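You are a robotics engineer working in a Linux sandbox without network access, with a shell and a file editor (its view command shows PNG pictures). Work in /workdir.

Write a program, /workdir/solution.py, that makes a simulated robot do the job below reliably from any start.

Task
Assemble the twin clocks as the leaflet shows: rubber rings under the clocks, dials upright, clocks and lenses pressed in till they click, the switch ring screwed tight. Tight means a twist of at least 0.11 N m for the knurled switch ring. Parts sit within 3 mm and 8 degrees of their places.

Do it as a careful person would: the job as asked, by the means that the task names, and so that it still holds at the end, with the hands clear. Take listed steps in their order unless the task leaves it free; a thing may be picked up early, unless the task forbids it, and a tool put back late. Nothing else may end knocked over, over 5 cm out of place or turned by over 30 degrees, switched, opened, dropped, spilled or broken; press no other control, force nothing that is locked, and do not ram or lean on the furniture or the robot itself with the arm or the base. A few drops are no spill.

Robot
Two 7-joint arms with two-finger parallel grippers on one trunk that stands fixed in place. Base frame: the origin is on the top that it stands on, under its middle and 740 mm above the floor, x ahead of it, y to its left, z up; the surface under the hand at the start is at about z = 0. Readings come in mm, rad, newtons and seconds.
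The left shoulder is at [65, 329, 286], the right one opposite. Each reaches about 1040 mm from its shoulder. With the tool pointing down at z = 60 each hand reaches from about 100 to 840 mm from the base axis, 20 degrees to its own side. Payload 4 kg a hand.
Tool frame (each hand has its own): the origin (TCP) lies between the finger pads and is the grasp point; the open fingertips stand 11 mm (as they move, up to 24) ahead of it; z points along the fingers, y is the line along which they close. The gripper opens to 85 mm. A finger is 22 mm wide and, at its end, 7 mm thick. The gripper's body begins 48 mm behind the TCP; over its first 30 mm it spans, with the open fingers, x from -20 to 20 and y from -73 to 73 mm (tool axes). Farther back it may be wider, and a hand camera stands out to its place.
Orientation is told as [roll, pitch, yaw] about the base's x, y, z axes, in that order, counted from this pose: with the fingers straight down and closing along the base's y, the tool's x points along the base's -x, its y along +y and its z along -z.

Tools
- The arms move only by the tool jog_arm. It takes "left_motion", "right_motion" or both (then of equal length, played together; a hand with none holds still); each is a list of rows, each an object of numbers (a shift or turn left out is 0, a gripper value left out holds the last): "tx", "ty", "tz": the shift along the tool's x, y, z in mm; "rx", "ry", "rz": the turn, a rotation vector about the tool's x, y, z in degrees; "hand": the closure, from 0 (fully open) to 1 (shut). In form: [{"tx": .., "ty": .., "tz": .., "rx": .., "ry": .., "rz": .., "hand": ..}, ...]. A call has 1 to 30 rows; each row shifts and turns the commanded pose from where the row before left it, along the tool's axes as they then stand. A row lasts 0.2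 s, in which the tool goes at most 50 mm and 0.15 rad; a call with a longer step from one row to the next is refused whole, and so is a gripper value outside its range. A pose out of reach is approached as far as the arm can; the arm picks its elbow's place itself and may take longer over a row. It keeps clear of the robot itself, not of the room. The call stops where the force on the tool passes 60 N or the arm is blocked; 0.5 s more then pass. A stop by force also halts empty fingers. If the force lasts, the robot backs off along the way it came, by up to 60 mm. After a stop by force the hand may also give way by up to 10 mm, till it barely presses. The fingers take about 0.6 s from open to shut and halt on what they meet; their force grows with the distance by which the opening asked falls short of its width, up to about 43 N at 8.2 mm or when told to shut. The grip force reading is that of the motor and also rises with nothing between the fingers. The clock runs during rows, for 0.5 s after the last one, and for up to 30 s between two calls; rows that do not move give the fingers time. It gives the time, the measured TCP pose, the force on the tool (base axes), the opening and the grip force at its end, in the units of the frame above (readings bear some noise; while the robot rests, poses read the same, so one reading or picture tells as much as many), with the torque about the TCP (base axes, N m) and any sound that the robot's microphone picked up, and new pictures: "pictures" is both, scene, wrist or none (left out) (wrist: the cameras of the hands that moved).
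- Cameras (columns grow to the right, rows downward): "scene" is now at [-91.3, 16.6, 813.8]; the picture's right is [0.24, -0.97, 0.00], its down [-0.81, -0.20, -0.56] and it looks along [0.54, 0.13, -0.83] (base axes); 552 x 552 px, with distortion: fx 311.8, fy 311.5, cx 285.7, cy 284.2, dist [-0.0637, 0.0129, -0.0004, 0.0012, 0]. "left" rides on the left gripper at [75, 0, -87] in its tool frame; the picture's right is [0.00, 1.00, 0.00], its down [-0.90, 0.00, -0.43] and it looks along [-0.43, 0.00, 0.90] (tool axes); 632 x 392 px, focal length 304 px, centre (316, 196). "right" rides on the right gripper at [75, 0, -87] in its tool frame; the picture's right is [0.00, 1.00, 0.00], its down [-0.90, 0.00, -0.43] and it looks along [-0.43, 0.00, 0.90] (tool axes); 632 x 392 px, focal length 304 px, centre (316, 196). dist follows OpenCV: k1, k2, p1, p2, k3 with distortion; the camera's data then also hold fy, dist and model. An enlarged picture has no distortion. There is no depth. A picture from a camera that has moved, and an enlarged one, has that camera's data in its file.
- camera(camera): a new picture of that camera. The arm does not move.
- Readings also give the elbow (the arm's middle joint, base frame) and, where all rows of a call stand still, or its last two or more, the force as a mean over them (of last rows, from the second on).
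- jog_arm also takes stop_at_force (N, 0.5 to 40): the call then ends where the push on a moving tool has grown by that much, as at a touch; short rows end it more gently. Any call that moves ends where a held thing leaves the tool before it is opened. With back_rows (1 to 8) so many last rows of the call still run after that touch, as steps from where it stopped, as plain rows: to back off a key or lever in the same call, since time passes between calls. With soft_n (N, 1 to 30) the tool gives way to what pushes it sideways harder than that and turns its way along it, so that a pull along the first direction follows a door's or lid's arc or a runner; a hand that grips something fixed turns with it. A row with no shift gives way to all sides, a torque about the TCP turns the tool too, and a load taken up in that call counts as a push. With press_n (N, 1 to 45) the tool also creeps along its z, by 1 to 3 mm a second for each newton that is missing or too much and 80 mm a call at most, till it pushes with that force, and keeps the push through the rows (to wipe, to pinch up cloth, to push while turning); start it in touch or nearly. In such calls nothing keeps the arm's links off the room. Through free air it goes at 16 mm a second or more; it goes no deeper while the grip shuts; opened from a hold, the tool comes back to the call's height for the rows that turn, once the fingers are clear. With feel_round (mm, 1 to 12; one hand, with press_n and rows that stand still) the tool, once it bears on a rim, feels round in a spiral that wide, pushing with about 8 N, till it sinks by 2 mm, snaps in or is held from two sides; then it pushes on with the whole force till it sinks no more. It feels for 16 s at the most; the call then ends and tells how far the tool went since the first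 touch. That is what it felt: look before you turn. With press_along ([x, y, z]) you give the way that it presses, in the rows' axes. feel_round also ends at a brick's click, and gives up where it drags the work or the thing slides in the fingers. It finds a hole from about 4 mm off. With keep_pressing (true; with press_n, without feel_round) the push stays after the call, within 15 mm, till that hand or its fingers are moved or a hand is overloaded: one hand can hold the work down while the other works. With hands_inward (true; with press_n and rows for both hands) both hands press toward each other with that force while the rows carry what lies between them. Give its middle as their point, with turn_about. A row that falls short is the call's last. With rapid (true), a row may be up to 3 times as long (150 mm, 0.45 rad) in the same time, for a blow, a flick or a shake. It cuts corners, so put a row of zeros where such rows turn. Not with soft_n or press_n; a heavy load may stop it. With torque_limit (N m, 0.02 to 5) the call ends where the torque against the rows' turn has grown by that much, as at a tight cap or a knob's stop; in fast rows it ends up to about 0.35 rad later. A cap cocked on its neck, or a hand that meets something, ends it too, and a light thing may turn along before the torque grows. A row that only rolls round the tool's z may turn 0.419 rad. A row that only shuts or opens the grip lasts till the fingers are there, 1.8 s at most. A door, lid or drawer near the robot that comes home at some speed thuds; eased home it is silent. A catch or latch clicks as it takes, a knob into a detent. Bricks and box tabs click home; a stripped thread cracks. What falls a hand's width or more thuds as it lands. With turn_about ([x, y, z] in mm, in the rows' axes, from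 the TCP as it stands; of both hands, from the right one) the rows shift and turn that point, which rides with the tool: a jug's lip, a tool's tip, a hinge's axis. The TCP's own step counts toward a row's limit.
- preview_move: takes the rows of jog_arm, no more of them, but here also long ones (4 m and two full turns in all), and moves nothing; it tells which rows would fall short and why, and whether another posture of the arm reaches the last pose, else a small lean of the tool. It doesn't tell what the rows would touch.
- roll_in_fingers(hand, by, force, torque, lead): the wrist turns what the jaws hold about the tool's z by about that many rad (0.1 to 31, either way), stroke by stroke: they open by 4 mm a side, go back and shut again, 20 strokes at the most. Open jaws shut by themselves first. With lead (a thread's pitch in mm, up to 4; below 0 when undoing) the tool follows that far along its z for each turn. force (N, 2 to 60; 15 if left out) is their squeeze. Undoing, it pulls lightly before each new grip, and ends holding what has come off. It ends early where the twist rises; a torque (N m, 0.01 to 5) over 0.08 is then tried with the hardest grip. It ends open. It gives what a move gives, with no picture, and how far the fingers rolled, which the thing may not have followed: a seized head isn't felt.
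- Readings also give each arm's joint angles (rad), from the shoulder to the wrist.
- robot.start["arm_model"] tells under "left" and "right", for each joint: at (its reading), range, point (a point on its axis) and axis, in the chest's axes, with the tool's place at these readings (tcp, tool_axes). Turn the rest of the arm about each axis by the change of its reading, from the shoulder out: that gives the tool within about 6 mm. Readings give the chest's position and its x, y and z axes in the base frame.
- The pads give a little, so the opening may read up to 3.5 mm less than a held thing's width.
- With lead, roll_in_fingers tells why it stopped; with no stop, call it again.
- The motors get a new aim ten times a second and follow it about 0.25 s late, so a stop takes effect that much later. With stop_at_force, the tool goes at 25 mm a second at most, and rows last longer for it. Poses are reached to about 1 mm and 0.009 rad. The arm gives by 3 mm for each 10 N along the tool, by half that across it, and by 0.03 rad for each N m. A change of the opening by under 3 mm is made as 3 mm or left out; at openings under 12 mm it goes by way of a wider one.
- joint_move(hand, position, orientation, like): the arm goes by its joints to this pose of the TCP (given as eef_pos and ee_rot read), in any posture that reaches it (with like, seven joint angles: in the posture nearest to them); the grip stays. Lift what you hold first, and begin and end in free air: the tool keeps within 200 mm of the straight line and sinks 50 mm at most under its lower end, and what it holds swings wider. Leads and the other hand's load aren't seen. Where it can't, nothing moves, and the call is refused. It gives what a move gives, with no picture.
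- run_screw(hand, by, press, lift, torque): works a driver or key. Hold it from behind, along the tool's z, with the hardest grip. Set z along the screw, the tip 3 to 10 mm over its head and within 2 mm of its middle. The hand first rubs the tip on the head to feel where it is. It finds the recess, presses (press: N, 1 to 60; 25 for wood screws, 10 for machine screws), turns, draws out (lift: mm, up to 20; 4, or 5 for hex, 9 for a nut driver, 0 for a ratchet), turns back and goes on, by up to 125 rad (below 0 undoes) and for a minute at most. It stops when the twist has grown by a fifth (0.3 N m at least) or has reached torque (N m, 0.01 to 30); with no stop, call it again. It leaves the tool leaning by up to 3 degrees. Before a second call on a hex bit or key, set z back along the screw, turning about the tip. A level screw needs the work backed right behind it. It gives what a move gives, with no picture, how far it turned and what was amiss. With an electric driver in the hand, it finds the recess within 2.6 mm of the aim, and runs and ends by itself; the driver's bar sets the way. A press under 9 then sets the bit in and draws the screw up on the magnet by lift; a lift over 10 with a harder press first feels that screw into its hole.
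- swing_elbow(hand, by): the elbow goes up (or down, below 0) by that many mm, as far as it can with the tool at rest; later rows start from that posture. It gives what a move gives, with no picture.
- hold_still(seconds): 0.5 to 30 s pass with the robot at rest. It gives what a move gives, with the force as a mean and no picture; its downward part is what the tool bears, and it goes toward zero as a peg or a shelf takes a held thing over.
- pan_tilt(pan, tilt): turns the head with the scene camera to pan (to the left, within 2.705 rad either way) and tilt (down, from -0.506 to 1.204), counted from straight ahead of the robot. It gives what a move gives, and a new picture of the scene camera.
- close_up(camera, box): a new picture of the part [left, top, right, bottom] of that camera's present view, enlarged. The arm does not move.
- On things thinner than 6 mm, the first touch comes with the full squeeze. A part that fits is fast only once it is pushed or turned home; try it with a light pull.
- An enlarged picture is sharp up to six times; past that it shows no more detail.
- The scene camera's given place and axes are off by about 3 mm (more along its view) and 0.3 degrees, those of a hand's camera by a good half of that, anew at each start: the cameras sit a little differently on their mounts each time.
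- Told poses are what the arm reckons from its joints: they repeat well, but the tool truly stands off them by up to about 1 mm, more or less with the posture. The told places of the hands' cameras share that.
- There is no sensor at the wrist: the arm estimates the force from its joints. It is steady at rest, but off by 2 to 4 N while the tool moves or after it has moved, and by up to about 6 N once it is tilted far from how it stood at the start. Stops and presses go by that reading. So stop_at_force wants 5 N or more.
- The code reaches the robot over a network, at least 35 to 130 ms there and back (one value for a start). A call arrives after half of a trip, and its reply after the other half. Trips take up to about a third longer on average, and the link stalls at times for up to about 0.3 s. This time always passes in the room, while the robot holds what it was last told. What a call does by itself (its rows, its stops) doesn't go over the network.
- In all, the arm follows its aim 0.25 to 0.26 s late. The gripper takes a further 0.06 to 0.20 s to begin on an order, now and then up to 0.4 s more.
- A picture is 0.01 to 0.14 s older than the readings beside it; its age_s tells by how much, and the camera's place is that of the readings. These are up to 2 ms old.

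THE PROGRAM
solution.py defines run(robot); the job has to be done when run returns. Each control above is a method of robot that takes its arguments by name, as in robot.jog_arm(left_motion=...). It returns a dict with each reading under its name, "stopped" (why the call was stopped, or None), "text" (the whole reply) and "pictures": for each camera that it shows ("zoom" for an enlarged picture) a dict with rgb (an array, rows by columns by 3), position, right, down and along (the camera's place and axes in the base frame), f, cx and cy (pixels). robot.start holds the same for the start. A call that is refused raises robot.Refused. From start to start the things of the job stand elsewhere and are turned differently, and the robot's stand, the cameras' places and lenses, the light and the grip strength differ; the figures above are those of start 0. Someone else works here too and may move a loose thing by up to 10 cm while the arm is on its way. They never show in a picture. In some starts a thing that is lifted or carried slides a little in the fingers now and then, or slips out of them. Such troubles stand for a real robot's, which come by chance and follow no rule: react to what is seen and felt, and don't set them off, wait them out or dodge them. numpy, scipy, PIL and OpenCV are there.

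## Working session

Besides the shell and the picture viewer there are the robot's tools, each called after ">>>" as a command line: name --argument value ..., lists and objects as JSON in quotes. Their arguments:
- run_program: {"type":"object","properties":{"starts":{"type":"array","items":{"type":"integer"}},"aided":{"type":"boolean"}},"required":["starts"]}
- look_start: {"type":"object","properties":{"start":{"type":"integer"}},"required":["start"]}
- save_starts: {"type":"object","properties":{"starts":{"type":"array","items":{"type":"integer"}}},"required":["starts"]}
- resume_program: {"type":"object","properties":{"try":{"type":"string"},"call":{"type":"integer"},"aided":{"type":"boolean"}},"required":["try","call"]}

Start 0 reads:
clock: 0.0
left_eef_pos: [367.8, 399.2, 346.4]
left_ee_rot: [0.002, 0.002, -0.002]
left_contact_force: [0.0, 0.0, 0.0]
left_moment: [0.0, 0.0, 0.0]
left_width: 85.3
left_finger_force: 0.1
left_joint angles: [1.85, -0.798, 1.072, 1.744, 0.7, 1.792, 2.382]
left_elbow: [150.1, 613.0, 584.0]
right_eef_pos: [375.8, 19.9, 358.3]
right_ee_rot: [0.0, 0.0, 0.0]
right_contact_force: [0.0, 0.0, 0.0]
right_moment: [0.0, 0.0, 0.0]
right_width: 85.3
right_finger_force: 0.0
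right_joint angles: [0.85, 0.382, 0.024, 1.215, -0.009, 1.545, 2.314]
right_elbow: [168.0, -216.0, 675.9]
chest position: [0.2, -0.1, 285.6]
chest axes: [[1.0, 0.0004, 0.0], [-0.0004, 1.0, 0.0], [0.0, 0.0, 1.0]]
head pan, tilt: [0.237, 0.983]
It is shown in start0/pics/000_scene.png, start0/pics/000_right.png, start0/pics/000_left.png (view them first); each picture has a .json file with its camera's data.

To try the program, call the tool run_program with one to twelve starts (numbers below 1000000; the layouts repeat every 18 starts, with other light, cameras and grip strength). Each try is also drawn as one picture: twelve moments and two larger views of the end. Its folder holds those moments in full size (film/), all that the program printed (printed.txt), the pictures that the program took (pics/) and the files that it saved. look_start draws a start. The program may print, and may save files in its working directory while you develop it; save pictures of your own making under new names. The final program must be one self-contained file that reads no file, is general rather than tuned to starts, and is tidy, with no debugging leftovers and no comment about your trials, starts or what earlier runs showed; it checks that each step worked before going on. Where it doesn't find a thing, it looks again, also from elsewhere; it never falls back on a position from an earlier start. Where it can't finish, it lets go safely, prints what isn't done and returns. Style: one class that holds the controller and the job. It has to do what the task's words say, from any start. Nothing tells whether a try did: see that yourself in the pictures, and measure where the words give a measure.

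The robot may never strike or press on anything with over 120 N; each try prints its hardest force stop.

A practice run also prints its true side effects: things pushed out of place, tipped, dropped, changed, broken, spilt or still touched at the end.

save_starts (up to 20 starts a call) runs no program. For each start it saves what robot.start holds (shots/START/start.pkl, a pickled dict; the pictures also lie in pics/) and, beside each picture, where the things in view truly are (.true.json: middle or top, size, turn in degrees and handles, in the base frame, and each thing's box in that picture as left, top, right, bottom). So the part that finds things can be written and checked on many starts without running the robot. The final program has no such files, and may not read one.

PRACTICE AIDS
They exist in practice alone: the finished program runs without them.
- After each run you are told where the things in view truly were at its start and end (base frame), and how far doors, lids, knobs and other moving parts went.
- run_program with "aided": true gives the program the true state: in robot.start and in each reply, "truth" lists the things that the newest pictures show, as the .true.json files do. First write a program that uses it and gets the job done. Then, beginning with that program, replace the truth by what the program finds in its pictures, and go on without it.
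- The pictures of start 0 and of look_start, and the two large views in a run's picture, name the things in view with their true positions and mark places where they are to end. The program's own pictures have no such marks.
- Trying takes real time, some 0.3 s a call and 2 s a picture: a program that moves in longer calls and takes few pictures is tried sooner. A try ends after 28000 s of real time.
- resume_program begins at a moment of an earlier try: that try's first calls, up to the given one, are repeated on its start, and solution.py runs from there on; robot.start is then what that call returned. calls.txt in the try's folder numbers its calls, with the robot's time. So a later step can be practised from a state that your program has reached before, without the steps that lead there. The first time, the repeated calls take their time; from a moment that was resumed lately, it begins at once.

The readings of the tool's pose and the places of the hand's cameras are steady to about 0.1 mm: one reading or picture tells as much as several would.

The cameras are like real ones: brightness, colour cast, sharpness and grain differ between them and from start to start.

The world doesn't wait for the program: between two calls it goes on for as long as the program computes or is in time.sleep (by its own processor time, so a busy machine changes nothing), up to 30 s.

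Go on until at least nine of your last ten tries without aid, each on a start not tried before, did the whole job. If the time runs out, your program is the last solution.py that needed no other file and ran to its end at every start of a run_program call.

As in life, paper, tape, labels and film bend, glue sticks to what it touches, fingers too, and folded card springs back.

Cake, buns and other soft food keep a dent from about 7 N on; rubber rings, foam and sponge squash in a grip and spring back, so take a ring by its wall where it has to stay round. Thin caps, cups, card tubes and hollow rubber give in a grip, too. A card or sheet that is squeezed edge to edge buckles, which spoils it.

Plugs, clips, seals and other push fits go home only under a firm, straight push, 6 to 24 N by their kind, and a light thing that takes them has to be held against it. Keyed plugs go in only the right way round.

```bash
cd /workdir; ls -laR . | head -50; nproc; free -g; python3 -c "import numpy, scipy, cv2, PIL; print(numpy.__version__, scipy.__version__, cv2.__version__, PIL.__version__)"; python3 --version
```

```text
.:
total 16
drwxr-xr-x  4 agent agent 4096 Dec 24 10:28 .
drwxr-xr-x 22 root  root  4096 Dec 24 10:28 ..
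drwxr-xr-x  2 agent agent 4096 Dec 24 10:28 pics
drwxr-xr-x  3 agent agent 4096 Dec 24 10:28 start0

./pics:
total 8
drwxr-xr-x 2 agent agent 4096 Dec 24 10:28 .
drwxr-xr-x 4 agent agent 4096 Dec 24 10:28 ..

./start0:
total 12
drwxr-xr-x 3 agent agent 4096 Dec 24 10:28 .
drwxr-xr-x 4 agent agent 4096 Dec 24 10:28 ..
drwxr-xr-x 2 agent agent 4096 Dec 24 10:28 pics

./start0/pics:
total 1116
drwxr-xr-x 2 agent agent   4096 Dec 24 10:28 .
drwxr-xr-x 3 agent agent   4096 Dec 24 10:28 ..
-rw-r--r-- 1 agent agent    191 Jan  1  1970 000_left.json
-rw-r--r-- 1 agent agent 322542 Jan  1  1970 000_left.png
-rw-r--r-- 1 agent agent    193 Jan  1  1970 000_right.json
-rw-r--r-- 1 agent agent 380350 Jan  1  1970 000_right.png
-rw-r--r-- 1 agent agent    273 Jan  1  1970 000_scene.json
-rw-r--r-- 1 agent agent 416212 Jan  1  1970 000_scene.png
2
               total        used        free      shared  buff/cache   available
Mem:               3           0           3           0           0           3
Swap:              0           0           0
2.3.5 1.16.1 4.12.0 12.3.0
Python 3.13.15
```

View /workdir/start0/pics/000_scene.png

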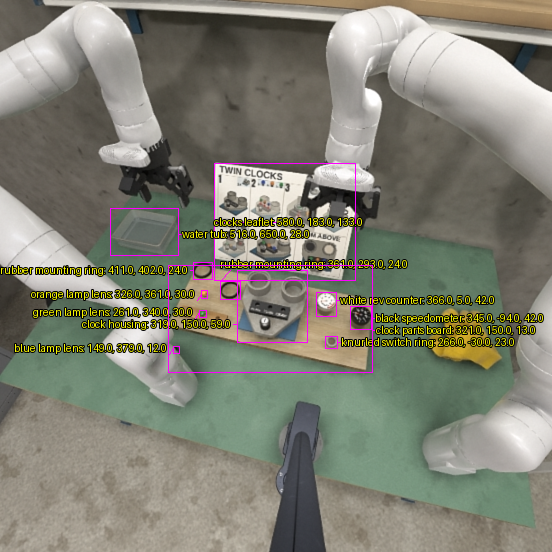

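View /workdir/start0/pics/000_right.png

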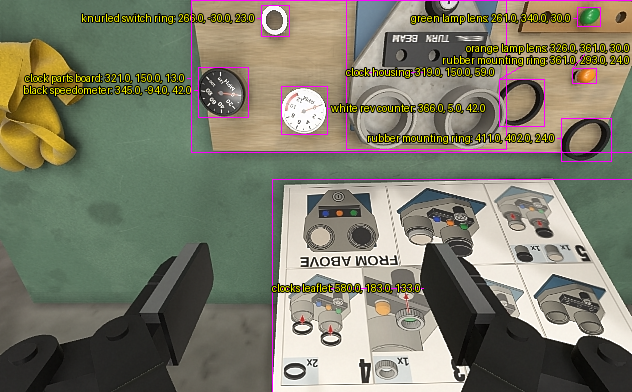

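View /workdir/start0/pics/000_left.png

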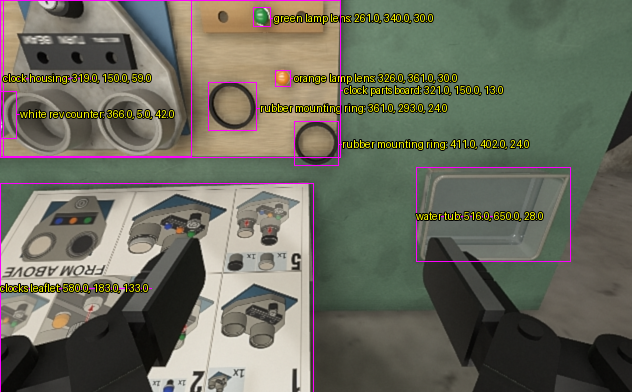

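>>> save_starts --starts '[0,1,2,3,4,5,6,7,8,9,10,11,12,13,14,15,16,17]'

```text
shots/0: start.pkl, pics/000_scene.true.json, pics/000_right.true.json, pics/000_left.true.json
shots/1: start.pkl, pics/000_scene.true.json, pics/000_right.true.json, pics/000_left.true.json
shots/2: start.pkl, pics/000_scene.true.json, pics/000_right.true.json, pics/000_left.true.json
shots/3: start.pkl, pics/000_scene.true.json, pics/000_right.true.json, pics/000_left.true.json
shots/4: start.pkl, pics/000_scene.true.json, pics/000_right.true.json, pics/000_left.true.json
shots/5: start.pkl, pics/000_scene.true.json, pics/000_right.true.json, pics/000_left.true.json
shots/6: start.pkl, pics/000_scene.true.json, pics/000_right.true.json, pics/000_left.true.json
shots/7: start.pkl, pics/000_scene.true.json, pics/000_right.true.json, pics/000_left.true.json
shots/8: start.pkl, pics/000_scene.true.json, pics/000_right.true.json, pics/000_left.true.json
shots/9: start.pkl, pics/000_scene.true.json, pics/000_right.true.json, pics/000_left.true.json
shots/10: start.pkl, pics/000_scene.true.json, pics/000_right.true.json, pics/000_left.true.json
shots/11: start.pkl, pics/000_scene.true.json, pics/000_right.true.json, pics/000_left.true.json
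shots/12: start.pkl, pics/000_scene.true.json, pics/000_right.true.json, pics/000_left.true.json
shots/13: start.pkl, pics/000_scene.true.json, pics/000_right.true.json, pics/000_left.true.json
shots/14: start.pkl, pics/000_scene.true.json, pics/000_right.true.json, pics/000_left.true.json
shots/15: start.pkl, pics/000_scene.true.json, pics/000_right.true.json, pics/000_left.true.json
shots/16: start.pkl, pics/000_scene.true.json, pics/000_right.true.json, pics/000_left.true.json
shots/17: start.pkl, pics/000_scene.true.json, pics/000_right.true.json, pics/000_left.true.json
```

```bash
cd /workdir; cat start0/pics/*.json; ls -R shots | head -40
```

```text
{"position": [292.4, 399.9, 433.7], "right": [0.001, 1.0, 0.0024], "down": [0.9032, -0.0019, 0.4291], "along": [0.4291, 0.0018, -0.9032], "f": 304.0, "cx": 316.0, "cy": 196.0, "age_s": 0.103}{"position": [300.8, 20.5, 446.2], "right": [-0.0005, 1.0, -0.0004], "down": [0.9027, 0.0006, 0.4303], "along": [0.4303, -0.0002, -0.9027], "f": 304.0, "cx": 316.0, "cy": 196.0, "age_s": 0.121}{"position": [-91.3, 16.6, 813.8], "right": [0.2357, -0.9718, 0.0], "down": [-0.8083, -0.1961, -0.5551], "along": [0.5395, 0.1309, -0.8318], "f": 311.8, "cx": 285.7, "cy": 284.2, "fy": 311.5, "dist": [-0.0637, 0.0129, -0.0004, 0.0012, 0], "model": "radial", "age_s": 0.105}shots:
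0
1
10
11
12
13
14
15
16
17
2
3
4
5
6
7
8
9

shots/0:
pics
start.pkl

shots/0/pics:
000_left.json
000_left.png
000_left.true.json
000_right.json
000_right.png
000_right.true.json
000_scene.json
000_scene.png
000_scene.true.json

shots/1:
pics
start.pkl

shots/1/pics:
```

```bash
cd /workdir; cat shots/0/pics/000_scene.true.json; echo; cat shots/0/pics/000_right.true.json; python3 -c "
import pickle
d=pickle.load(open('shots/0/start.pkl','rb'))
for k,v in d.items():
    if k=='pictures':
        for c,p in v.items(): print(c,{a:(b.shape if a=='rgb' else b) for a,b in p.items()})
    else: print(k,v)
"
```

```text
{"time_s": 0.0, "things": [{"name": "clock housing", "centre": [319.0, 150.0, 59.0], "size": [183.0, 180.0, 82.0], "yaw": -90.0, "tilt": 0, "foot_top_z": [18.0, 100.0], "box": [237, 270, 307, 342]}, {"name": "rubber mounting ring", "centre": [411.0, 402.0, 24.0], "size": [59.0, 59.0, 11.0], "yaw": 107.0, "tilt": 0, "foot_top_z": [18.0, 29.0], "box": [193, 262, 212, 279]}, {"name": "rubber mounting ring", "centre": [361.0, 293.0, 24.0], "size": [59.0, 59.0, 11.0], "yaw": -90.0, "tilt": 0, "foot_top_z": [18.0, 29.0], "box": [220, 281, 240, 299]}, {"name": "green lamp lens", "centre": [261.0, 340.0, 30.0], "size": [18.0, 18.0, 24.0], "yaw": -90.0, "tilt": 0, "foot_top_z": [18.0, 42.0], "box": [199, 310, 206, 317]}, {"name": "orange lamp lens", "centre": [326.0, 361.0, 30.0], "size": [18.0, 18.0, 24.0], "yaw": 124.0, "tilt": 0, "foot_top_z": [18.0, 42.0], "box": [201, 290, 207, 298]}, {"name": "blue lamp lens", "centre": [149.0, 379.0, 12.0], "size": [18.0, 18.0, 24.0], "yaw": -105.0, "tilt": 180, "foot_top_z": [0.0, 24.0], "box": [173, 346, 179, 353]}, {"name": "black speedometer", "centre": [345.0, -94.0, 42.0], "size": [56.0, 56.0, 48.0], "yaw": -141.0, "tilt":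 0, "foot_top_z": [18.0, 66.0], "box": [350, 306, 371, 329]}, {"name": "white rev counter", "centre": [366.0, 5.0, 42.0], "size": [56.0, 56.0, 48.0], "yaw": -115.0, "tilt": 0, "foot_top_z": [18.0, 66.0], "box": [316, 292, 336, 316]}, {"name": "knurled switch ring", "centre": [266.0, -30.0, 23.0], "size": [32.0, 32.0, 10.0], "yaw": -90.0, "tilt": 0, "foot_top_z": [18.0, 28.0], "box": [325, 336, 337, 348]}, {"name": "clocks leaflet", "centre": [580.0, 183.0, 133.0], "size": [420.0, 193.0, 265.0], "yaw": -88.0, "tilt": 0, "foot_top_z": [0.0, 265.0], "box": [214, 163, 355, 280]}, {"name": "clock parts board", "centre": [321.0, 150.0, 13.0], "size": [560.0, 220.0, 26.0], "yaw": -90.0, "tilt": 0, "foot_top_z": [0.0, 26.0], "box": [168, 265, 372, 372]}, {"name": "water tub", "centre": [516.0, 650.0, 28.0], "size": [175.0, 135.0, 55.0], "yaw": -90.0, "tilt": 0, "foot_top_z": [0.0, 55.0], "box": [110, 208, 178, 255]}]}
{"time_s": 0.0, "things": [{"name": "clock housing", "centre": [319.0, 150.0, 59.0], "size": [183.0, 180.0, 82.0], "yaw": -90.0, "tilt": 0, "foot_top_z": [18.0, 100.0], "box": [346, 0, 506, 149]}, {"name": "rubber mounting ring", "centre": [411.0, 402.0, 24.0], "size": [59.0, 59.0, 11.0], "yaw": 107.0, "tilt": 0, "foot_top_z": [18.0, 29.0], "box": [561, 118, 611, 161]}, {"name": "rubber mounting ring", "centre": [361.0, 293.0, 24.0], "size": [59.0, 59.0, 11.0], "yaw": -90.0, "tilt": 0, "foot_top_z": [18.0, 29.0], "box": [499, 79, 544, 126]}, {"name": "green lamp lens", "centre": [261.0, 340.0, 30.0], "size": [18.0, 18.0, 24.0], "yaw": -90.0, "tilt": 0, "foot_top_z": [18.0, 42.0], "box": [577, 7, 600, 26]}, {"name": "orange lamp lens", "centre": [326.0, 361.0, 30.0], "size": [18.0, 18.0, 24.0], "yaw": 124.0, "tilt": 0, "foot_top_z": [18.0, 42.0], "box": [572, 68, 596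, 83]}, {"name": "blue lamp lens", "centre": [149.0, 379.0, 12.0], "size": [18.0, 18.0, 24.0], "yaw": -105.0, "tilt": 180, "foot_top_z": [0.0, 24.0]}, {"name": "black speedometer", "centre": [345.0, -94.0, 42.0], "size": [56.0, 56.0, 48.0], "yaw": -141.0, "tilt": 0, "foot_top_z": [18.0, 66.0], "box": [198, 67, 248, 117]}, {"name": "white rev counter", "centre": [366.0, 5.0, 42.0], "size": [56.0, 56.0, 48.0], "yaw": -115.0, "tilt": 0, "foot_top_z": [18.0, 66.0], "box": [281, 86, 327, 134]}, {"name": "knurled switch ring", "centre": [266.0, -30.0, 23.0], "size": [32.0, 32.0, 10.0], "yaw": -90.0, "tilt": 0, "foot_top_z": [18.0, 28.0], "box": [261, 5, 289, 36]}, {"name": "clocks leaflet", "centre": [580.0, 183.0, 133.0], "size": [420.0, 193.0, 265.0], "yaw": -88.0, "tilt": 0, "foot_top_z": [0.0, 265.0], "box": [272, 179, 632, 392]}, {"name": "clock parts board", "centre": [321.0, 150.0, 13.0], "size": [560.0, 220.0, 26.0], "yaw": -90.0, "tilt": 0, "foot_top_z": [0.0, 26.0], "box": [191, 0, 632, 152]}, {"name": "water tub", "centre": [516.0, 650.0, 28.0], "size": [175.0, 135.0, 55.0], "yaw": -90.0, "tilt": 0, "foot_top_z": [0.0, 55.0]}]}stopped None
text clock: 0.0
left_eef_pos: [367.8, 399.2, 346.4]
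left_ee_rot: [0.002, 0.002, -0.002]
left_contact_force: [0.0, 0.0, 0.0]
left_moment: [0.0, 0.0, 0.0]
left_width: 85.3
left_finger_force: 0.1
left_joint angles: [1.85, -0.798, 1.072, 1.744, 0.7, 1.792, 2.382]
left_elbow: [150.1, 613.0, 584.0]
right_eef_pos: [375.8, 19.9, 358.3]
right_ee_rot: [0.0, 0.0, 0.0]
right_contact_force: [0.0, 0.0, 0.0]
right_moment: [0.0, 0.0, 0.0]
right_width: 85.3
right_finger_force: 0.0
right_joint angles: [0.85, 0.382, 0.024, 1.215, -0.009, 1.545, 2.314]
right_elbow: [168.0, -216.0, 675.9]
chest position: [0.2, -0.1, 285.6]
chest axes: [[1.0, 0.0004, 0.0], [-0.0004, 1.0, 0.0], [0.0, 0.0, 1.0]]
head pan, tilt: [0.237, 0.983]
clock 0.0
left_eef_pos [367.8, 399.2, 346.4]
left_ee_rot [0.002, 0.002, -0.002]
left_contact_force [0.0, 0.0, 0.0]
left_moment [0.0, 0.0, 0.0]
left_width 85.3
left_finger_force 0.1
left_joint angles [1.85, -0.798, 1.072, 1.744, 0.7, 1.792, 2.382]
left_elbow [150.1, 613.0, 584.0]
right_eef_pos [375.8, 19.9, 358.3]
right_ee_rot [0.0, 0.0, 0.0]
right_contact_force [0.0, 0.0, 0.0]
right_moment [0.0, 0.0, 0.0]
right_width 85.3
right_finger_force 0.0
right_joint angles [0.85, 0.382, 0.024, 1.215, -0.009, 1.545, 2.314]
right_elbow [168.0, -216.0, 675.9]
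chest position [0.2, -0.1, 285.6]
chest axes [[1.0, 0.0004, 0.0], [-0.0004, 1.0, 0.0], [0.0, 0.0, 1.0]]
head pan, tilt [0.237, 0.983]
scene {'position': array([-91.3,  16.6, 813.8]), 'right': array([ 0.2357, -0.9718,  0.    ]), 'down': array([-0.8083, -0.1961, -0.5551]), 'along': array([ 0.5395,  0.1309, -0.8318]), 'f': 311.8, 'cx': 285.7, 'cy': 284.2, 'fy': 311.5, 'dist': array([-0.0637,  0.0129, -0.0004,  0.0012,  0.    ]), 'model': 'radial', 'age_s': 0.105, 'rgb': (552, 552, 3)}
right {'position': array([300.8,  20.5, 446.2]), 'right': array([-5.e-04,  1.e+00, -4.e-04]), 'down': array([9.027e-01, 6.000e-04, 4.303e-01]), 'along': array([ 4.303e-01, -2.000e-04, -9.027e-01]), 'f': 304.0, 'cx': 316.0, 'cy': 196.0, 'age_s': 0.121, 'rgb': (392, 632, 3)}
left {'position': array([292.4, 399.9, 433.7]), 'right': array([0.001 , 1.    , 0.0024]), 'down': array([ 0.9032, -0.0019,  0.4291]), 'along': array([ 0.4291,  0.0018, -0.9032]), 'f': 304.0, 'cx': 316.0, 'cy': 196.0, 'age_s': 0.103, 'rgb': (392, 632, 3)}
arm_model {'left': {'at': [1.85022, -0.79744, 1.07181, 1.74358, 0.70005, 1.79193, 2.38203], 'range': [[-3.05433, 3.05433], [-2.19911, 2.19911], [-3.05433, 3.05433], [0.03491, 2.53073], [-3.05433, 3.05433], [-2.04204, 2.04204], [-3.05433, 3.05433]], 'point': [[60.0, 330.0, -128.3], [65.2, 328.5, 0.0], [112.8, 471.5, 147.0], [150.3, 613.2, 298.0], [293.6, 470.0, 347.3], [368.3, 398.5, 370.3], [368.0, 398.7, 202.8]], 'axis': [[0.0, 0.0, -1.0], [0.9612, -0.2758, 0.0], [0.1974, 0.6878, 0.6986], [0.6292, 0.4576, -0.6283], [0.7067, -0.6733, 0.2173], [0.6897, 0.7241, 0.0007], [-0.0011, 0.002, -1.0]], 'slides': [False, False, False, False, False, False, False], 'tcp': [367.9, 399.0, 60.8], 'tool_axes': [[-1.0, 0.0016, 0.0011], [0.0016, 1.0, 0.002], [-0.0011, 0.002, -1.0]]}, 'right':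 {'at': [0.84928, 0.38205, 0.02426, 1.2151, -0.00855, 1.54479, 2.315], 'range': [[-3.05433, 3.05433], [-2.19911, 2.19911], [-3.05433, 3.05433], [0.03491, 2.53073], [-3.05433, 3.05433], [-2.04204, 2.04204], [-3.05433, 3.05433]], 'point': [[60.0, -330.0, -128.3], [64.0, -333.6, 0.0], [120.6, -278.9, 195.2], [167.8, -215.7, 390.4], [304.2, -58.1, 384.9], [375.8, 19.9, 382.1], [375.7, 20.0, 214.6]], 'axis': [[0.0, 0.0, 1.0], [-0.7508, 0.6606, 0.0], [-0.2463, -0.2799, -0.9279], [-0.7357, 0.6772, -0.009], [-0.6772, -0.7353, 0.0263], [-0.7356, 0.6774, -0.0005], [-0.0002, 0.0005, 1.0]], 'slides': [False, False, False, False, False, False, False], 'tcp': [375.8, 19.9, 72.6], 'tool_axes': [[-1.0, 0.0, -0.0002], [0.0, 1.0, -0.0005], [0.0002, -0.0005, -1.0]]}}
```

```bash
cd /workdir; mkdir -p v; python3 -c "
from PIL import Image
for part in range(3):
    W=Image.new('RGB',(552*3,552*2))
    for i in range(6):
        W.paste(Image.open(f'shots/{part*6+i}/pics/000_scene.png'),(552*(i%3),552*(i//3)))
    W.save(f'v/scenes{part}.png')
"
```

```text
(no output)
```

View /workdir/v/scenes0.png

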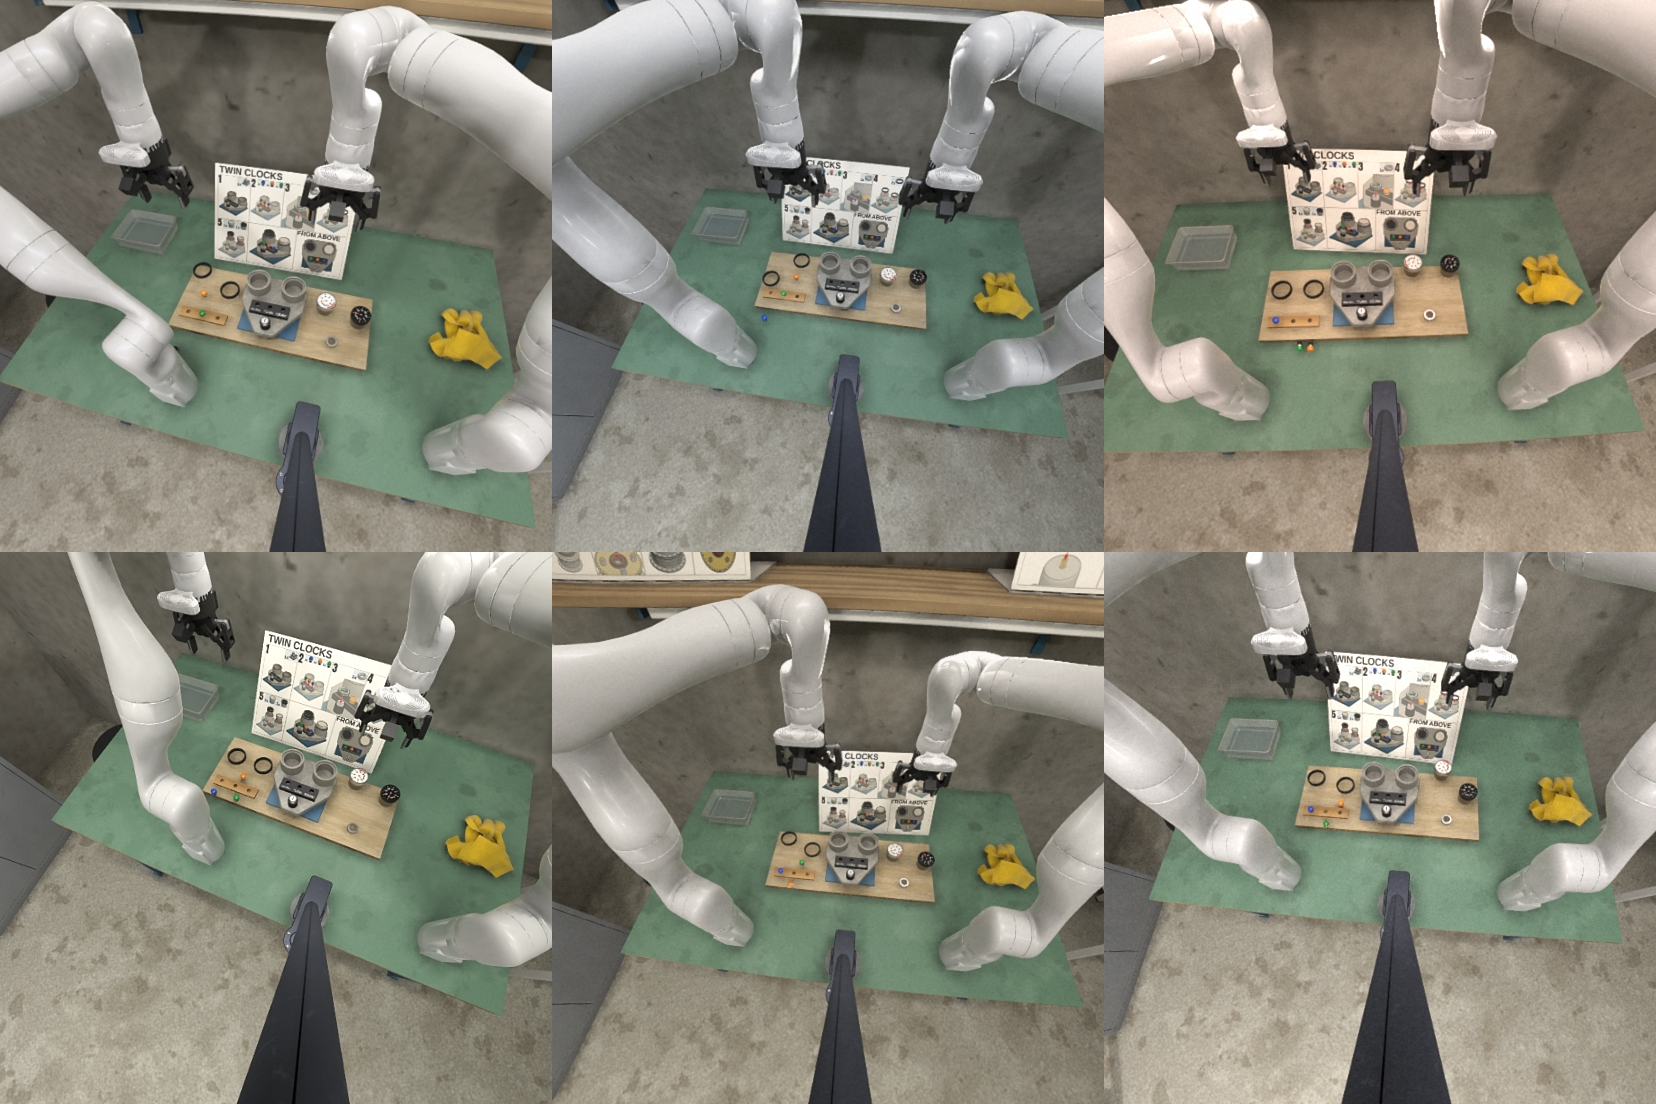

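```bash
cd /workdir; python3 -c "
import json,pickle
for s in range(18):
    d=pickle.load(open(f'shots/{s}/start.pkl','rb'))
    print('---',s,d['left_eef_pos'],d['left_ee_rot'],d['right_eef_pos'],d['right_ee_rot'],d['head pan, tilt'],d['chest position'])
    th={}
    for c in ['scene','left','right']:
        for t in json.load(open(f'shots/{s}/pics/000_{c}.true.json'))['things']:
            th[(t['name'],tuple(t['centre']))]=t
    for k,t in th.items(): print('  ',t['name'],t['centre'],t['size'],t['yaw'],t['tilt'])
"
```

```text
--- 0 [367.8, 399.2, 346.4] [0.002, 0.002, -0.002] [375.8, 19.9, 358.3] [0.0, 0.0, 0.0] [0.237, 0.983] [0.2, -0.1, 285.6]
   clock housing [319.0, 150.0, 59.0] [183.0, 180.0, 82.0] -90.0 0
   rubber mounting ring [411.0, 402.0, 24.0] [59.0, 59.0, 11.0] 107.0 0
   rubber mounting ring [361.0, 293.0, 24.0] [59.0, 59.0, 11.0] -90.0 0
   green lamp lens [261.0, 340.0, 30.0] [18.0, 18.0, 24.0] -90.0 0
   orange lamp lens [326.0, 361.0, 30.0] [18.0, 18.0, 24.0] 124.0 0
   blue lamp lens [149.0, 379.0, 12.0] [18.0, 18.0, 24.0] -105.0 180
   black speedometer [345.0, -94.0, 42.0] [56.0, 56.0, 48.0] -141.0 0
   white rev counter [366.0, 5.0, 42.0] [56.0, 56.0, 48.0] -115.0 0
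   knurled switch ring [266.0, -30.0, 23.0] [32.0, 32.0, 10.0] -90.0 0
   clocks leaflet [580.0, 183.0, 133.0] [420.0, 193.0, 265.0] -88.0 0
   clock parts board [321.0, 150.0, 13.0] [560.0, 220.0, 26.0] -90.0 0
   water tub [516.0, 650.0, 28.0] [175.0, 135.0, 55.0] -90.0 0
--- 1 [336.4, 168.7, 382.0] [-0.002, 0.0, 0.004] [350.9, -135.5, 359.1] [0.0, 0.0, 0.0] [0.14, 1.072] [-0.1, -0.0, 285.9]
   clock housing [319.0, 50.0, 59.0] [183.0, 180.0, 82.0] -90.0 0
   rubber mounting ring [317.0, 300.0, 24.0] [59.0, 59.0, 11.0] -7.0 0
   rubber mounting ring [405.0, 210.0, 24.0] [59.0, 59.0, 11.0] 53.0 0
   green lamp lens [261.0, 240.0, 30.0] [18.0, 18.0, 24.0] -90.0 0
   orange lamp lens [330.0, 212.0, 30.0] [18.0, 18.0, 24.0] 90.0 0
   blue lamp lens [175.0, 286.0, 12.0] [18.0, 18.0, 24.0] -112.0 0
   black speedometer [371.0, -194.0, 42.0] [56.0, 56.0, 48.0] 28.0 0
   white rev counter [366.0, -95.0, 42.0] [56.0, 56.0, 48.0] -115.0 0
   knurled switch ring [266.0, -130.0, 23.0] [32.0, 32.0, 10.0] -90.0 0
   clock parts board [321.0, 50.0, 13.0] [560.0, 220.0, 26.0] -90.0 0
   clocks leaflet [592.0, 95.0, 133.0] [420.0, 193.0, 265.0] -91.0 0
--- 2 [501.1, 212.8, 302.2] [-0.002, -0.002, 0.002] [356.0, -121.4, 391.0] [0.0, 0.0, 0.002] [-0.038, 1.035] [-0.0, 0.1, 285.6]
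   clock housing [319.0, 50.0, 59.0] [183.0, 180.0, 82.0] -90.0 0
   rubber mounting ring [361.0, 285.0, 24.0] [59.0, 59.0, 11.0] -90.0 0
   rubber mounting ring [361.0, 193.0, 24.0] [59.0, 59.0, 11.0] -90.0 0
   green lamp lens [195.0, 220.0, 9.0] [18.0, 18.0, 24.0] 99.0 90
   orange lamp lens [193.0, 191.0, 9.0] [18.0, 18.0, 24.0] -89.0 90
   blue lamp lens [261.0, 285.0, 30.0] [18.0, 18.0, 24.0] -90.0 0
   black speedometer [410.0, -200.0, 42.0] [56.0, 56.0, 48.0] 141.0 0
   white rev counter [415.0, -94.0, 42.0] [56.0, 56.0, 48.0] 116.0 0
   knurled switch ring [266.0, -130.0, 23.0] [32.0, 32.0, 10.0] -90.0 0
   clocks leaflet [598.0, 56.0, 133.0] [420.0, 193.0, 265.0] -95.0 0
   clock parts board [321.0, 50.0, 13.0] [560.0, 220.0, 26.0] -90.0 0
   water tub [516.0, 550.0, 28.0] [175.0, 135.0, 55.0] -90.0 0
--- 3 [458.0, 467.6, 292.9] [0.0, 0.0, 0.0] [375.9, -10.2, 284.5] [0.0, 0.0, 0.0] [0.4, 1.201] [0.0, 0.1, 285.8]
   clock housing [319.0, 150.0, 59.0] [183.0, 180.0, 82.0] -90.0 0
   rubber mounting ring [361.0, 385.0, 24.0] [59.0, 59.0, 11.0] -90.0 0
   rubber mounting ring [361.0, 293.0, 24.0] [59.0, 59.0, 11.0] -90.0 0
   green lamp lens [222.0, 316.0, 30.0] [18.0, 18.0, 24.0] -88.0 0
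   orange lamp lens [295.0, 329.0, 30.0] [18.0, 18.0, 24.0] 93.0 0
   blue lamp lens [214.0, 387.0, 30.0] [18.0, 18.0, 24.0] 89.0 0
   black speedometer [394.0, -95.0, 42.0] [56.0, 56.0, 48.0] -53.0 0
   white rev counter [413.0, 6.0, 42.0] [56.0, 56.0, 48.0] 3.0 0
   knurled switch ring [266.0, -30.0, 23.0] [32.0, 32.0, 10.0] -90.0 0
   clock parts board [321.0, 150.0, 13.0] [560.0, 220.0, 26.0] -90.0 0
   water tub [516.0, 650.0, 28.0] [175.0, 135.0, 55.0] -90.0 0
   clocks leaflet [574.0, 182.0, 133.0] [420.0, 193.0, 265.0] -90.0 0
--- 4 [358.0, 116.1, 384.3] [0.0, 0.0, 0.0] [429.9, -163.0, 288.7] [0.0, 0.0, 0.001] [0.099, 0.986] [-0.2, 0.0, 285.7]
   clock housing [319.0, 0.0, 59.0] [183.0, 180.0, 82.0] -90.0 0
   rubber mounting ring [399.0, 237.0, 24.0] [59.0, 59.0, 11.0] 86.0 0
   rubber mounting ring [361.0, 143.0, 24.0] [59.0, 59.0, 11.0] -90.0 0
   green lamp lens [300.0, 169.0, 30.0] [18.0, 18.0, 24.0] -172.0 0
   orange lamp lens [216.0, 192.0, 30.0] [18.0, 18.0, 24.0] 150.0 0
   blue lamp lens [261.0, 235.0, 30.0] [18.0, 18.0, 24.0] -90.0 0
   black speedometer [343.0, -250.0, 42.0] [56.0, 56.0, 48.0] 154.0 0
   white rev counter [366.0, -145.0, 42.0] [56.0, 56.0, 48.0] -115.0 0
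   knurled switch ring [266.0, -180.0, 23.0] [32.0, 32.0, 10.0] -90.0 0
   clocks leaflet [564.0, -71.0, 133.0] [420.0, 193.0, 265.0] -86.0 0
   clock parts board [321.0, 0.0, 13.0] [560.0, 220.0, 26.0] -90.0 0
--- 5 [397.5, 231.3, 349.5] [0.0, 0.0, 0.0] [440.9, -133.1, 308.6] [0.0, 0.0, -0.003] [0.087, 1.201] [-0.1, 0.0, 285.8]
   clock housing [319.0, 50.0, 59.0] [183.0, 180.0, 82.0] -90.0 0
   rubber mounting ring [381.0, 292.0, 24.0] [59.0, 59.0, 11.0] -78.0 0
   rubber mounting ring [361.0, 193.0, 24.0] [59.0, 59.0, 11.0] -90.0 0
   green lamp lens [216.0, 229.0, 30.0] [18.0, 18.0, 24.0] 87.0 0
   orange lamp lens [289.0, 195.0, 30.0] [18.0, 18.0, 24.0] -173.0 0
   blue lamp lens [261.0, 285.0, 30.0] [18.0, 18.0, 24.0] -90.0 0
   black speedometer [348.0, -189.0, 42.0] [56.0, 56.0, 48.0] -102.0 0
   white rev counter [428.0, -112.0, 42.0] [56.0, 56.0, 48.0] -13.0 0
   knurled switch ring [266.0, -130.0, 23.0] [32.0, 32.0, 10.0] -90.0 0
   clocks leaflet [589.0, 55.0, 133.0] [420.0, 193.0, 265.0] -93.0 0
   clock parts board [321.0, 50.0, 13.0] [560.0, 220.0, 26.0] -90.0 0
--- 6 [319.5, 198.5, 393.3] [0.0, 0.0, 0.002] [362.2, -102.3, 324.4] [0.0, 0.0, 0.002] [0.143, 1.201] [0.1, -0.1, 285.8]
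   clock housing [294.0, 35.0, 59.0] [183.0, 180.0, 82.0] 75.0 0
   rubber mounting ring [339.0, 280.0, 24.0] [59.0, 59.0, 11.0] 149.0 0
   rubber mounting ring [384.0, 197.0, 24.0] [59.0, 59.0, 11.0] 177.0 0
   green lamp lens [223.0, 245.0, 30.0] [18.0, 18.0, 24.0] -92.0 0
   orange lamp lens [222.0, 200.0, 30.0] [18.0, 18.0, 24.0] -92.0 0
   blue lamp lens [131.0, 287.0, 12.0] [18.0, 18.0, 24.0] -123.0 0
   black speedometer [229.0, -195.0, 42.0] [56.0, 56.0, 48.0] 13.0 0
   white rev counter [424.0, -163.0, 27.0] [56.0, 56.0, 48.0] 92.0 83
   knurled switch ring [217.0, -125.0, 23.0] [32.0, 32.0, 10.0] -92.0 0
   clock parts board [277.0, 53.0, 13.0] [560.0, 220.0, 26.0] -92.0 0
   clocks leaflet [549.0, 162.0, 133.0] [420.0, 193.0, 265.0] -85.0 0
--- 7 [384.1, 254.2, 353.9] [0.0, 0.0, 0.002] [374.1, -33.7, 337.5] [0.0, 0.0, 0.001] [0.312, 1.115] [0.0, 0.1, 285.8]
   clock housing [319.0, 100.0, 59.0] [183.0, 180.0, 82.0] -90.0 0
   rubber mounting ring [425.0, 341.0, 24.0] [59.0, 59.0, 11.0] 117.0 0
   rubber mounting ring [361.0, 243.0, 24.0] [59.0, 59.0, 11.0] -90.0 0
   green lamp lens [309.0, 344.0, 30.0] [18.0, 18.0, 24.0] -165.0 0
   orange lamp lens [296.0, 303.0, 30.0] [18.0, 18.0, 24.0] 44.0 0
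   blue lamp lens [199.0, 301.0, 12.0] [18.0, 18.0, 24.0] -140.0 0
   black speedometer [309.0, -148.0, 42.0] [56.0, 56.0, 48.0] 80.0 0
   white rev counter [464.0, -44.0, 30.0] [56.0, 56.0, 48.0] 160.0 66
   knurled switch ring [266.0, -80.0, 23.0] [32.0, 32.0, 10.0] -90.0 0
   clocks leaflet [586.0, 104.0, 133.0] [420.0, 193.0, 265.0] -89.0 0
   clock parts board [321.0, 100.0, 13.0] [560.0, 220.0, 26.0] -90.0 0
--- 8 [311.0, 212.2, 392.3] [0.0, 0.0, 0.0] [454.2, -71.6, 262.1] [0.0, 0.0, 0.0] [0.112, 1.126] [0.1, 0.0, 285.9]
   clock housing [267.0, 62.0, 59.0] [183.0, 180.0, 82.0] -85.0 0
   rubber mounting ring [255.0, 310.0, 24.0] [59.0, 59.0, 11.0] -40.0 0
   rubber mounting ring [370.0, 245.0, 21.0] [59.0, 59.0, 11.0] 9.0 35
   green lamp lens [261.0, 226.0, 30.0] [18.0, 18.0, 24.0] 154.0 0
   orange lamp lens [135.0, 194.0, 12.0] [18.0, 18.0, 24.0] -130.0 0
   blue lamp lens [149.0, 258.0, 30.0] [18.0, 18.0, 24.0] -58.0 0
   black speedometer [306.0, -187.0, 42.0] [56.0, 56.0, 48.0] 23.0 0
   white rev counter [326.0, -79.0, 42.0] [56.0, 56.0, 48.0] -110.0 0
   knurled switch ring [229.0, -122.0, 23.0] [32.0, 32.0, 10.0] -85.0 0
   clocks leaflet [537.0, 73.0, 133.0] [420.0, 193.0, 265.0] -85.0 0
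   clock parts board [269.0, 62.0, 13.0] [560.0, 220.0, 26.0] -85.0 0
--- 9 [492.9, 518.1, 285.0] [0.002, 0.0, 0.0] [375.6, -11.7, 262.1] [0.0, 0.0, 0.002] [0.387, 1.201] [-0.1, 0.0, 285.8]
   clock housing [269.0, 150.0, 59.0] [183.0, 180.0, 82.0] -90.0 0
   rubber mounting ring [311.0, 385.0, 24.0] [59.0, 59.0, 11.0] -90.0 0
   rubber mounting ring [311.0, 293.0, 24.0] [59.0, 59.0, 11.0] -90.0 0
   green lamp lens [185.0, 342.0, 30.0] [18.0, 18.0, 24.0] -169.0 0
   orange lamp lens [211.0, 295.0, 30.0] [18.0, 18.0, 24.0] -90.0 0
   blue lamp lens [211.0, 385.0, 30.0] [18.0, 18.0, 24.0] -90.0 0
   black speedometer [316.0, -75.0, 42.0] [56.0, 56.0, 48.0] -70.0 0
   white rev counter [409.0, 10.0, 31.0] [56.0, 56.0, 48.0] -180.0 61
   knurled switch ring [216.0, -30.0, 23.0] [32.0, 32.0, 10.0] -90.0 0
   water tub [466.0, 650.0, 28.0] [175.0, 135.0, 55.0] -90.0 0
   clocks leaflet [549.0, 163.0, 133.0] [420.0, 193.0, 265.0] -96.0 0
   clock parts board [271.0, 150.0, 13.0] [560.0, 220.0, 26.0] -90.0 0
--- 10 [436.1, 148.1, 293.1] [0.0, 0.0, 0.004] [482.7, -250.4, 297.1] [0.002, -0.003, 0.004] [0.19, 1.201] [-0.0, -0.2, 285.8]
   clock housing [269.0, 0.0, 59.0] [183.0, 180.0, 82.0] -90.0 0
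   rubber mounting ring [335.0, 246.0, 24.0] [59.0, 59.0, 11.0] -84.0 0
   rubber mounting ring [370.0, 154.0, 24.0] [59.0, 59.0, 11.0] -42.0 0
   green lamp lens [211.0, 190.0, 30.0] [18.0, 18.0, 24.0] -90.0 0
   orange lamp lens [253.0, 185.0, 30.0] [18.0, 18.0, 24.0] -151.0 0
   blue lamp lens [139.0, 237.0, 12.0] [18.0, 18.0, 24.0] 73.0 0
   black speedometer [316.0, -225.0, 42.0] [56.0, 56.0, 48.0] -70.0 0
   white rev counter [316.0, -145.0, 42.0] [56.0, 56.0, 48.0] -115.0 0
   knurled switch ring [216.0, -180.0, 23.0] [32.0, 32.0, 10.0] -90.0 0
   clocks leaflet [531.0, 28.0, 133.0] [420.0, 193.0, 265.0] -92.0 0
   clock parts board [271.0, 0.0, 13.0] [560.0, 220.0, 26.0] -90.0 0Traceback (most recent call last):
  File "<string>", line 10, in <module>
    for k,t in th.items(): print('  ',t['name'],t['centre'],t['size'],t['yaw'],t['tilt'])
                                                            ~^^^^^^^^
KeyError: 'size'
```

```bash
cd /workdir; python3 -c "
import json,pickle
for s in range(10,18):
    d=pickle.load(open(f'shots/{s}/start.pkl','rb'))
    print('---',s,d['left_eef_pos'],d['right_eef_pos'],d['head pan, tilt'])
    th={}
    for c in ['scene','left','right']:
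        for t in json.load(open(f'shots/{s}/pics/000_{c}.true.json'))['things']:
            th[(t['name'],tuple(t.get('centre',[])))]=t
    for k,t in th.items(): 
        if 'size' in t: 
            if s>10: print('  ',t['name'],t['centre'],t['yaw'],t['tilt'])
        else: print(t)
"
```

```text
--- 10 [436.1, 148.1, 293.1] [482.7, -250.4, 297.1] [0.19, 1.201]
{'name': 'yellow duster', 'centre': [309.0, -543.0, 22.0], 'corners': [[237.0, -472.0, 29.0], [275.0, -641.0, 22.0], [415.0, -584.0, 17.0], [397.0, -497.0, 12.0]], 'top_z': 71.0, 'own_corners': [[368.0, -520.0, 5.0], [415.0, -584.0, 17.0], [259.0, -485.0, 43.0], [304.0, -453.0, 1.0]], 'lies_open': 0.2, 'box': [0, 0, 98, 59]}
--- 11 [386.5, 382.3, 343.7] [374.9, 30.1, 262.5] [0.225, 1.072]
   clock housing [319.0, 150.0, 59.0] -90.0 0
   rubber mounting ring [361.0, 385.0, 24.0] -90.0 0
   rubber mounting ring [438.0, 362.0, 20.0] -172.0 32
   green lamp lens [291.0, 356.0, 30.0] 75.0 0
   orange lamp lens [298.0, 299.0, 30.0] -62.0 0
   blue lamp lens [149.0, 353.0, 9.0] 99.0 94
   black speedometer [379.0, -97.0, 42.0] -84.0 0
   white rev counter [366.0, 5.0, 42.0] -115.0 0
   knurled switch ring [266.0, -30.0, 23.0] -90.0 0
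   clocks leaflet [569.0, 42.0, 133.0] -88.0 0
   clock parts board [321.0, 150.0, 13.0] -90.0 0
   water tub [516.0, 650.0, 28.0] -90.0 0
--- 12 [311.0, 212.3, 391.9] [451.9, -86.0, 261.4] [0.014, 1.126]
   clock housing [269.0, 50.0, 59.0] -90.0 0
   rubber mounting ring [311.0, 285.0, 24.0] -90.0 0
   rubber mounting ring [357.0, 198.0, 24.0] -106.0 0
   green lamp lens [253.0, 232.0, 30.0] -126.0 0
   orange lamp lens [41.0, 271.0, 9.0] -124.0 90
   blue lamp lens [131.0, 284.0, 12.0] 42.0 0
   black speedometer [271.0, -198.0, 42.0] -69.0 0
   white rev counter [316.0, -95.0, 42.0] -115.0 0
   knurled switch ring [216.0, -130.0, 23.0] -90.0 0
   clocks leaflet [546.0, 42.0, 133.0] -85.0 0
   clock parts board [271.0, 50.0, 13.0] -90.0 0
--- 13 [513.5, 308.7, 298.5] [448.7, -101.0, 294.8] [-0.129, 0.916]
   clock housing [319.0, 50.0, 59.0] -90.0 0
   rubber mounting ring [361.0, 285.0, 24.0] -90.0 0
   rubber mounting ring [441.0, 259.0, 19.0] 97.0 29
   green lamp lens [298.0, 252.0, 30.0] 151.0 0
   orange lamp lens [215.0, 241.0, 30.0] 46.0 0
   blue lamp lens [261.0, 285.0, 30.0] -90.0 0
   black speedometer [312.0, -199.0, 42.0] -129.0 0
   white rev counter [366.0, -95.0, 42.0] -115.0 0
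   knurled switch ring [266.0, -130.0, 23.0] -90.0 0
   clocks leaflet [598.0, 73.0, 133.0] -91.0 0
   clock parts board [321.0, 50.0, 13.0] -90.0 0
   water tub [516.0, 550.0, 28.0] -90.0 0
--- 14 [328.3, 183.7, 392.4] [445.5, -113.7, 262.7] [0.007, 1.131]
   clock housing [269.0, 50.0, 59.0] -90.0 0
   rubber mounting ring [278.0, 297.0, 24.0] -8.0 0
   rubber mounting ring [311.0, 193.0, 24.0] -90.0 0
   green lamp lens [169.0, 211.0, 30.0] 70.0 0
   orange lamp lens [211.0, 195.0, 30.0] -90.0 0
   blue lamp lens [187.0, 291.0, 30.0] 26.0 0
   black speedometer [316.0, -175.0, 42.0] -70.0 0
   white rev counter [316.0, -95.0, 42.0] -115.0 0
   knurled switch ring [216.0, -130.0, 23.0] -90.0 0
   clocks leaflet [527.0, -56.0, 133.0] -82.0 0
   clock parts board [271.0, 50.0, 13.0] -90.0 0
--- 15 [393.6, 237.8, 371.6] [360.2, -108.4, 378.4] [0.141, 0.934]
   clock housing [319.0, 50.0, 59.0] -90.0 0
   rubber mounting ring [341.0, 299.0, 24.0] 155.0 0
   rubber mounting ring [386.0, 210.0, 24.0] -5.0 0
   green lamp lens [301.0, 219.0, 30.0] 8.0 0
   orange lamp lens [149.0, 230.0, 12.0] -140.0 157
   blue lamp lens [261.0, 285.0, 30.0] -90.0 0
   black speedometer [387.0, -201.0, 42.0] -178.0 0
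   white rev counter [463.0, -102.0, 26.0] -105.0 83
   knurled switch ring [266.0, -130.0, 23.0] -90.0 0
   clocks leaflet [586.0, 142.0, 133.0] -91.0 0
   clock parts board [321.0, 50.0, 13.0] -90.0 0
--- 16 [476.9, 259.6, 309.7] [449.6, -96.4, 291.8] [0.108, 1.131]
   clock housing [319.0, 50.0, 59.0] -90.0 0
   rubber mounting ring [422.0, 280.0, 24.0] 111.0 0
   rubber mounting ring [361.0, 193.0, 24.0] -90.0 0
   green lamp lens [261.0, 240.0, 30.0] -90.0 0
   orange lamp lens [261.0, 195.0, 30.0] -90.0 0
   blue lamp lens [200.0, 250.0, 12.0] -90.0 0
   black speedometer [366.0, -175.0, 42.0] -70.0 0
   white rev counter [366.0, -95.0, 42.0] -115.0 0
   knurled switch ring [266.0, -130.0, 23.0] -90.0 0
   clocks leaflet [586.0, 97.0, 133.0] -89.0 0
   clock parts board [321.0, 50.0, 13.0] -90.0 0
   water tub [516.0, 550.0, 28.0] -90.0 0
--- 17 [359.2, 286.8, 358.9] [374.3, -37.3, 299.3] [0.513, 0.935]
   clock housing [315.0, 134.0, 59.0] -87.0 0
   rubber mounting ring [346.0, 371.0, 24.0] -87.0 0
   rubber mounting ring [425.0, 293.0, 21.0] 24.0 35
   green lamp lens [275.0, 323.0, 30.0] -140.0 0
   orange lamp lens [291.0, 278.0, 30.0] -177.0 0
   black speedometer [373.0, -88.0, 42.0] -67.0 0
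   white rev counter [369.0, -9.0, 42.0] -112.0 0
   knurled switch ring [271.0, -48.0, 23.0] -87.0 0
   clock parts board [317.0, 134.0, 13.0] -87.0 0
   clocks leaflet [580.0, 194.0, 133.0] -89.0 0
{'name': 'yellow duster', 'centre': [359.0, -393.0, 22.0], 'corners': [[287.0, -322.0, 29.0], [325.0, -491.0, 22.0], [465.0, -434.0, 17.0], [447.0, -347.0, 12.0]], 'top_z': 71.0, 'own_corners': [[418.0, -370.0, 5.0], [465.0, -434.0, 17.0], [309.0, -335.0, 43.0], [354.0, -303.0, 1.0]], 'lies_open': 0.2, 'box': [0, 40, 98, 191]}
```

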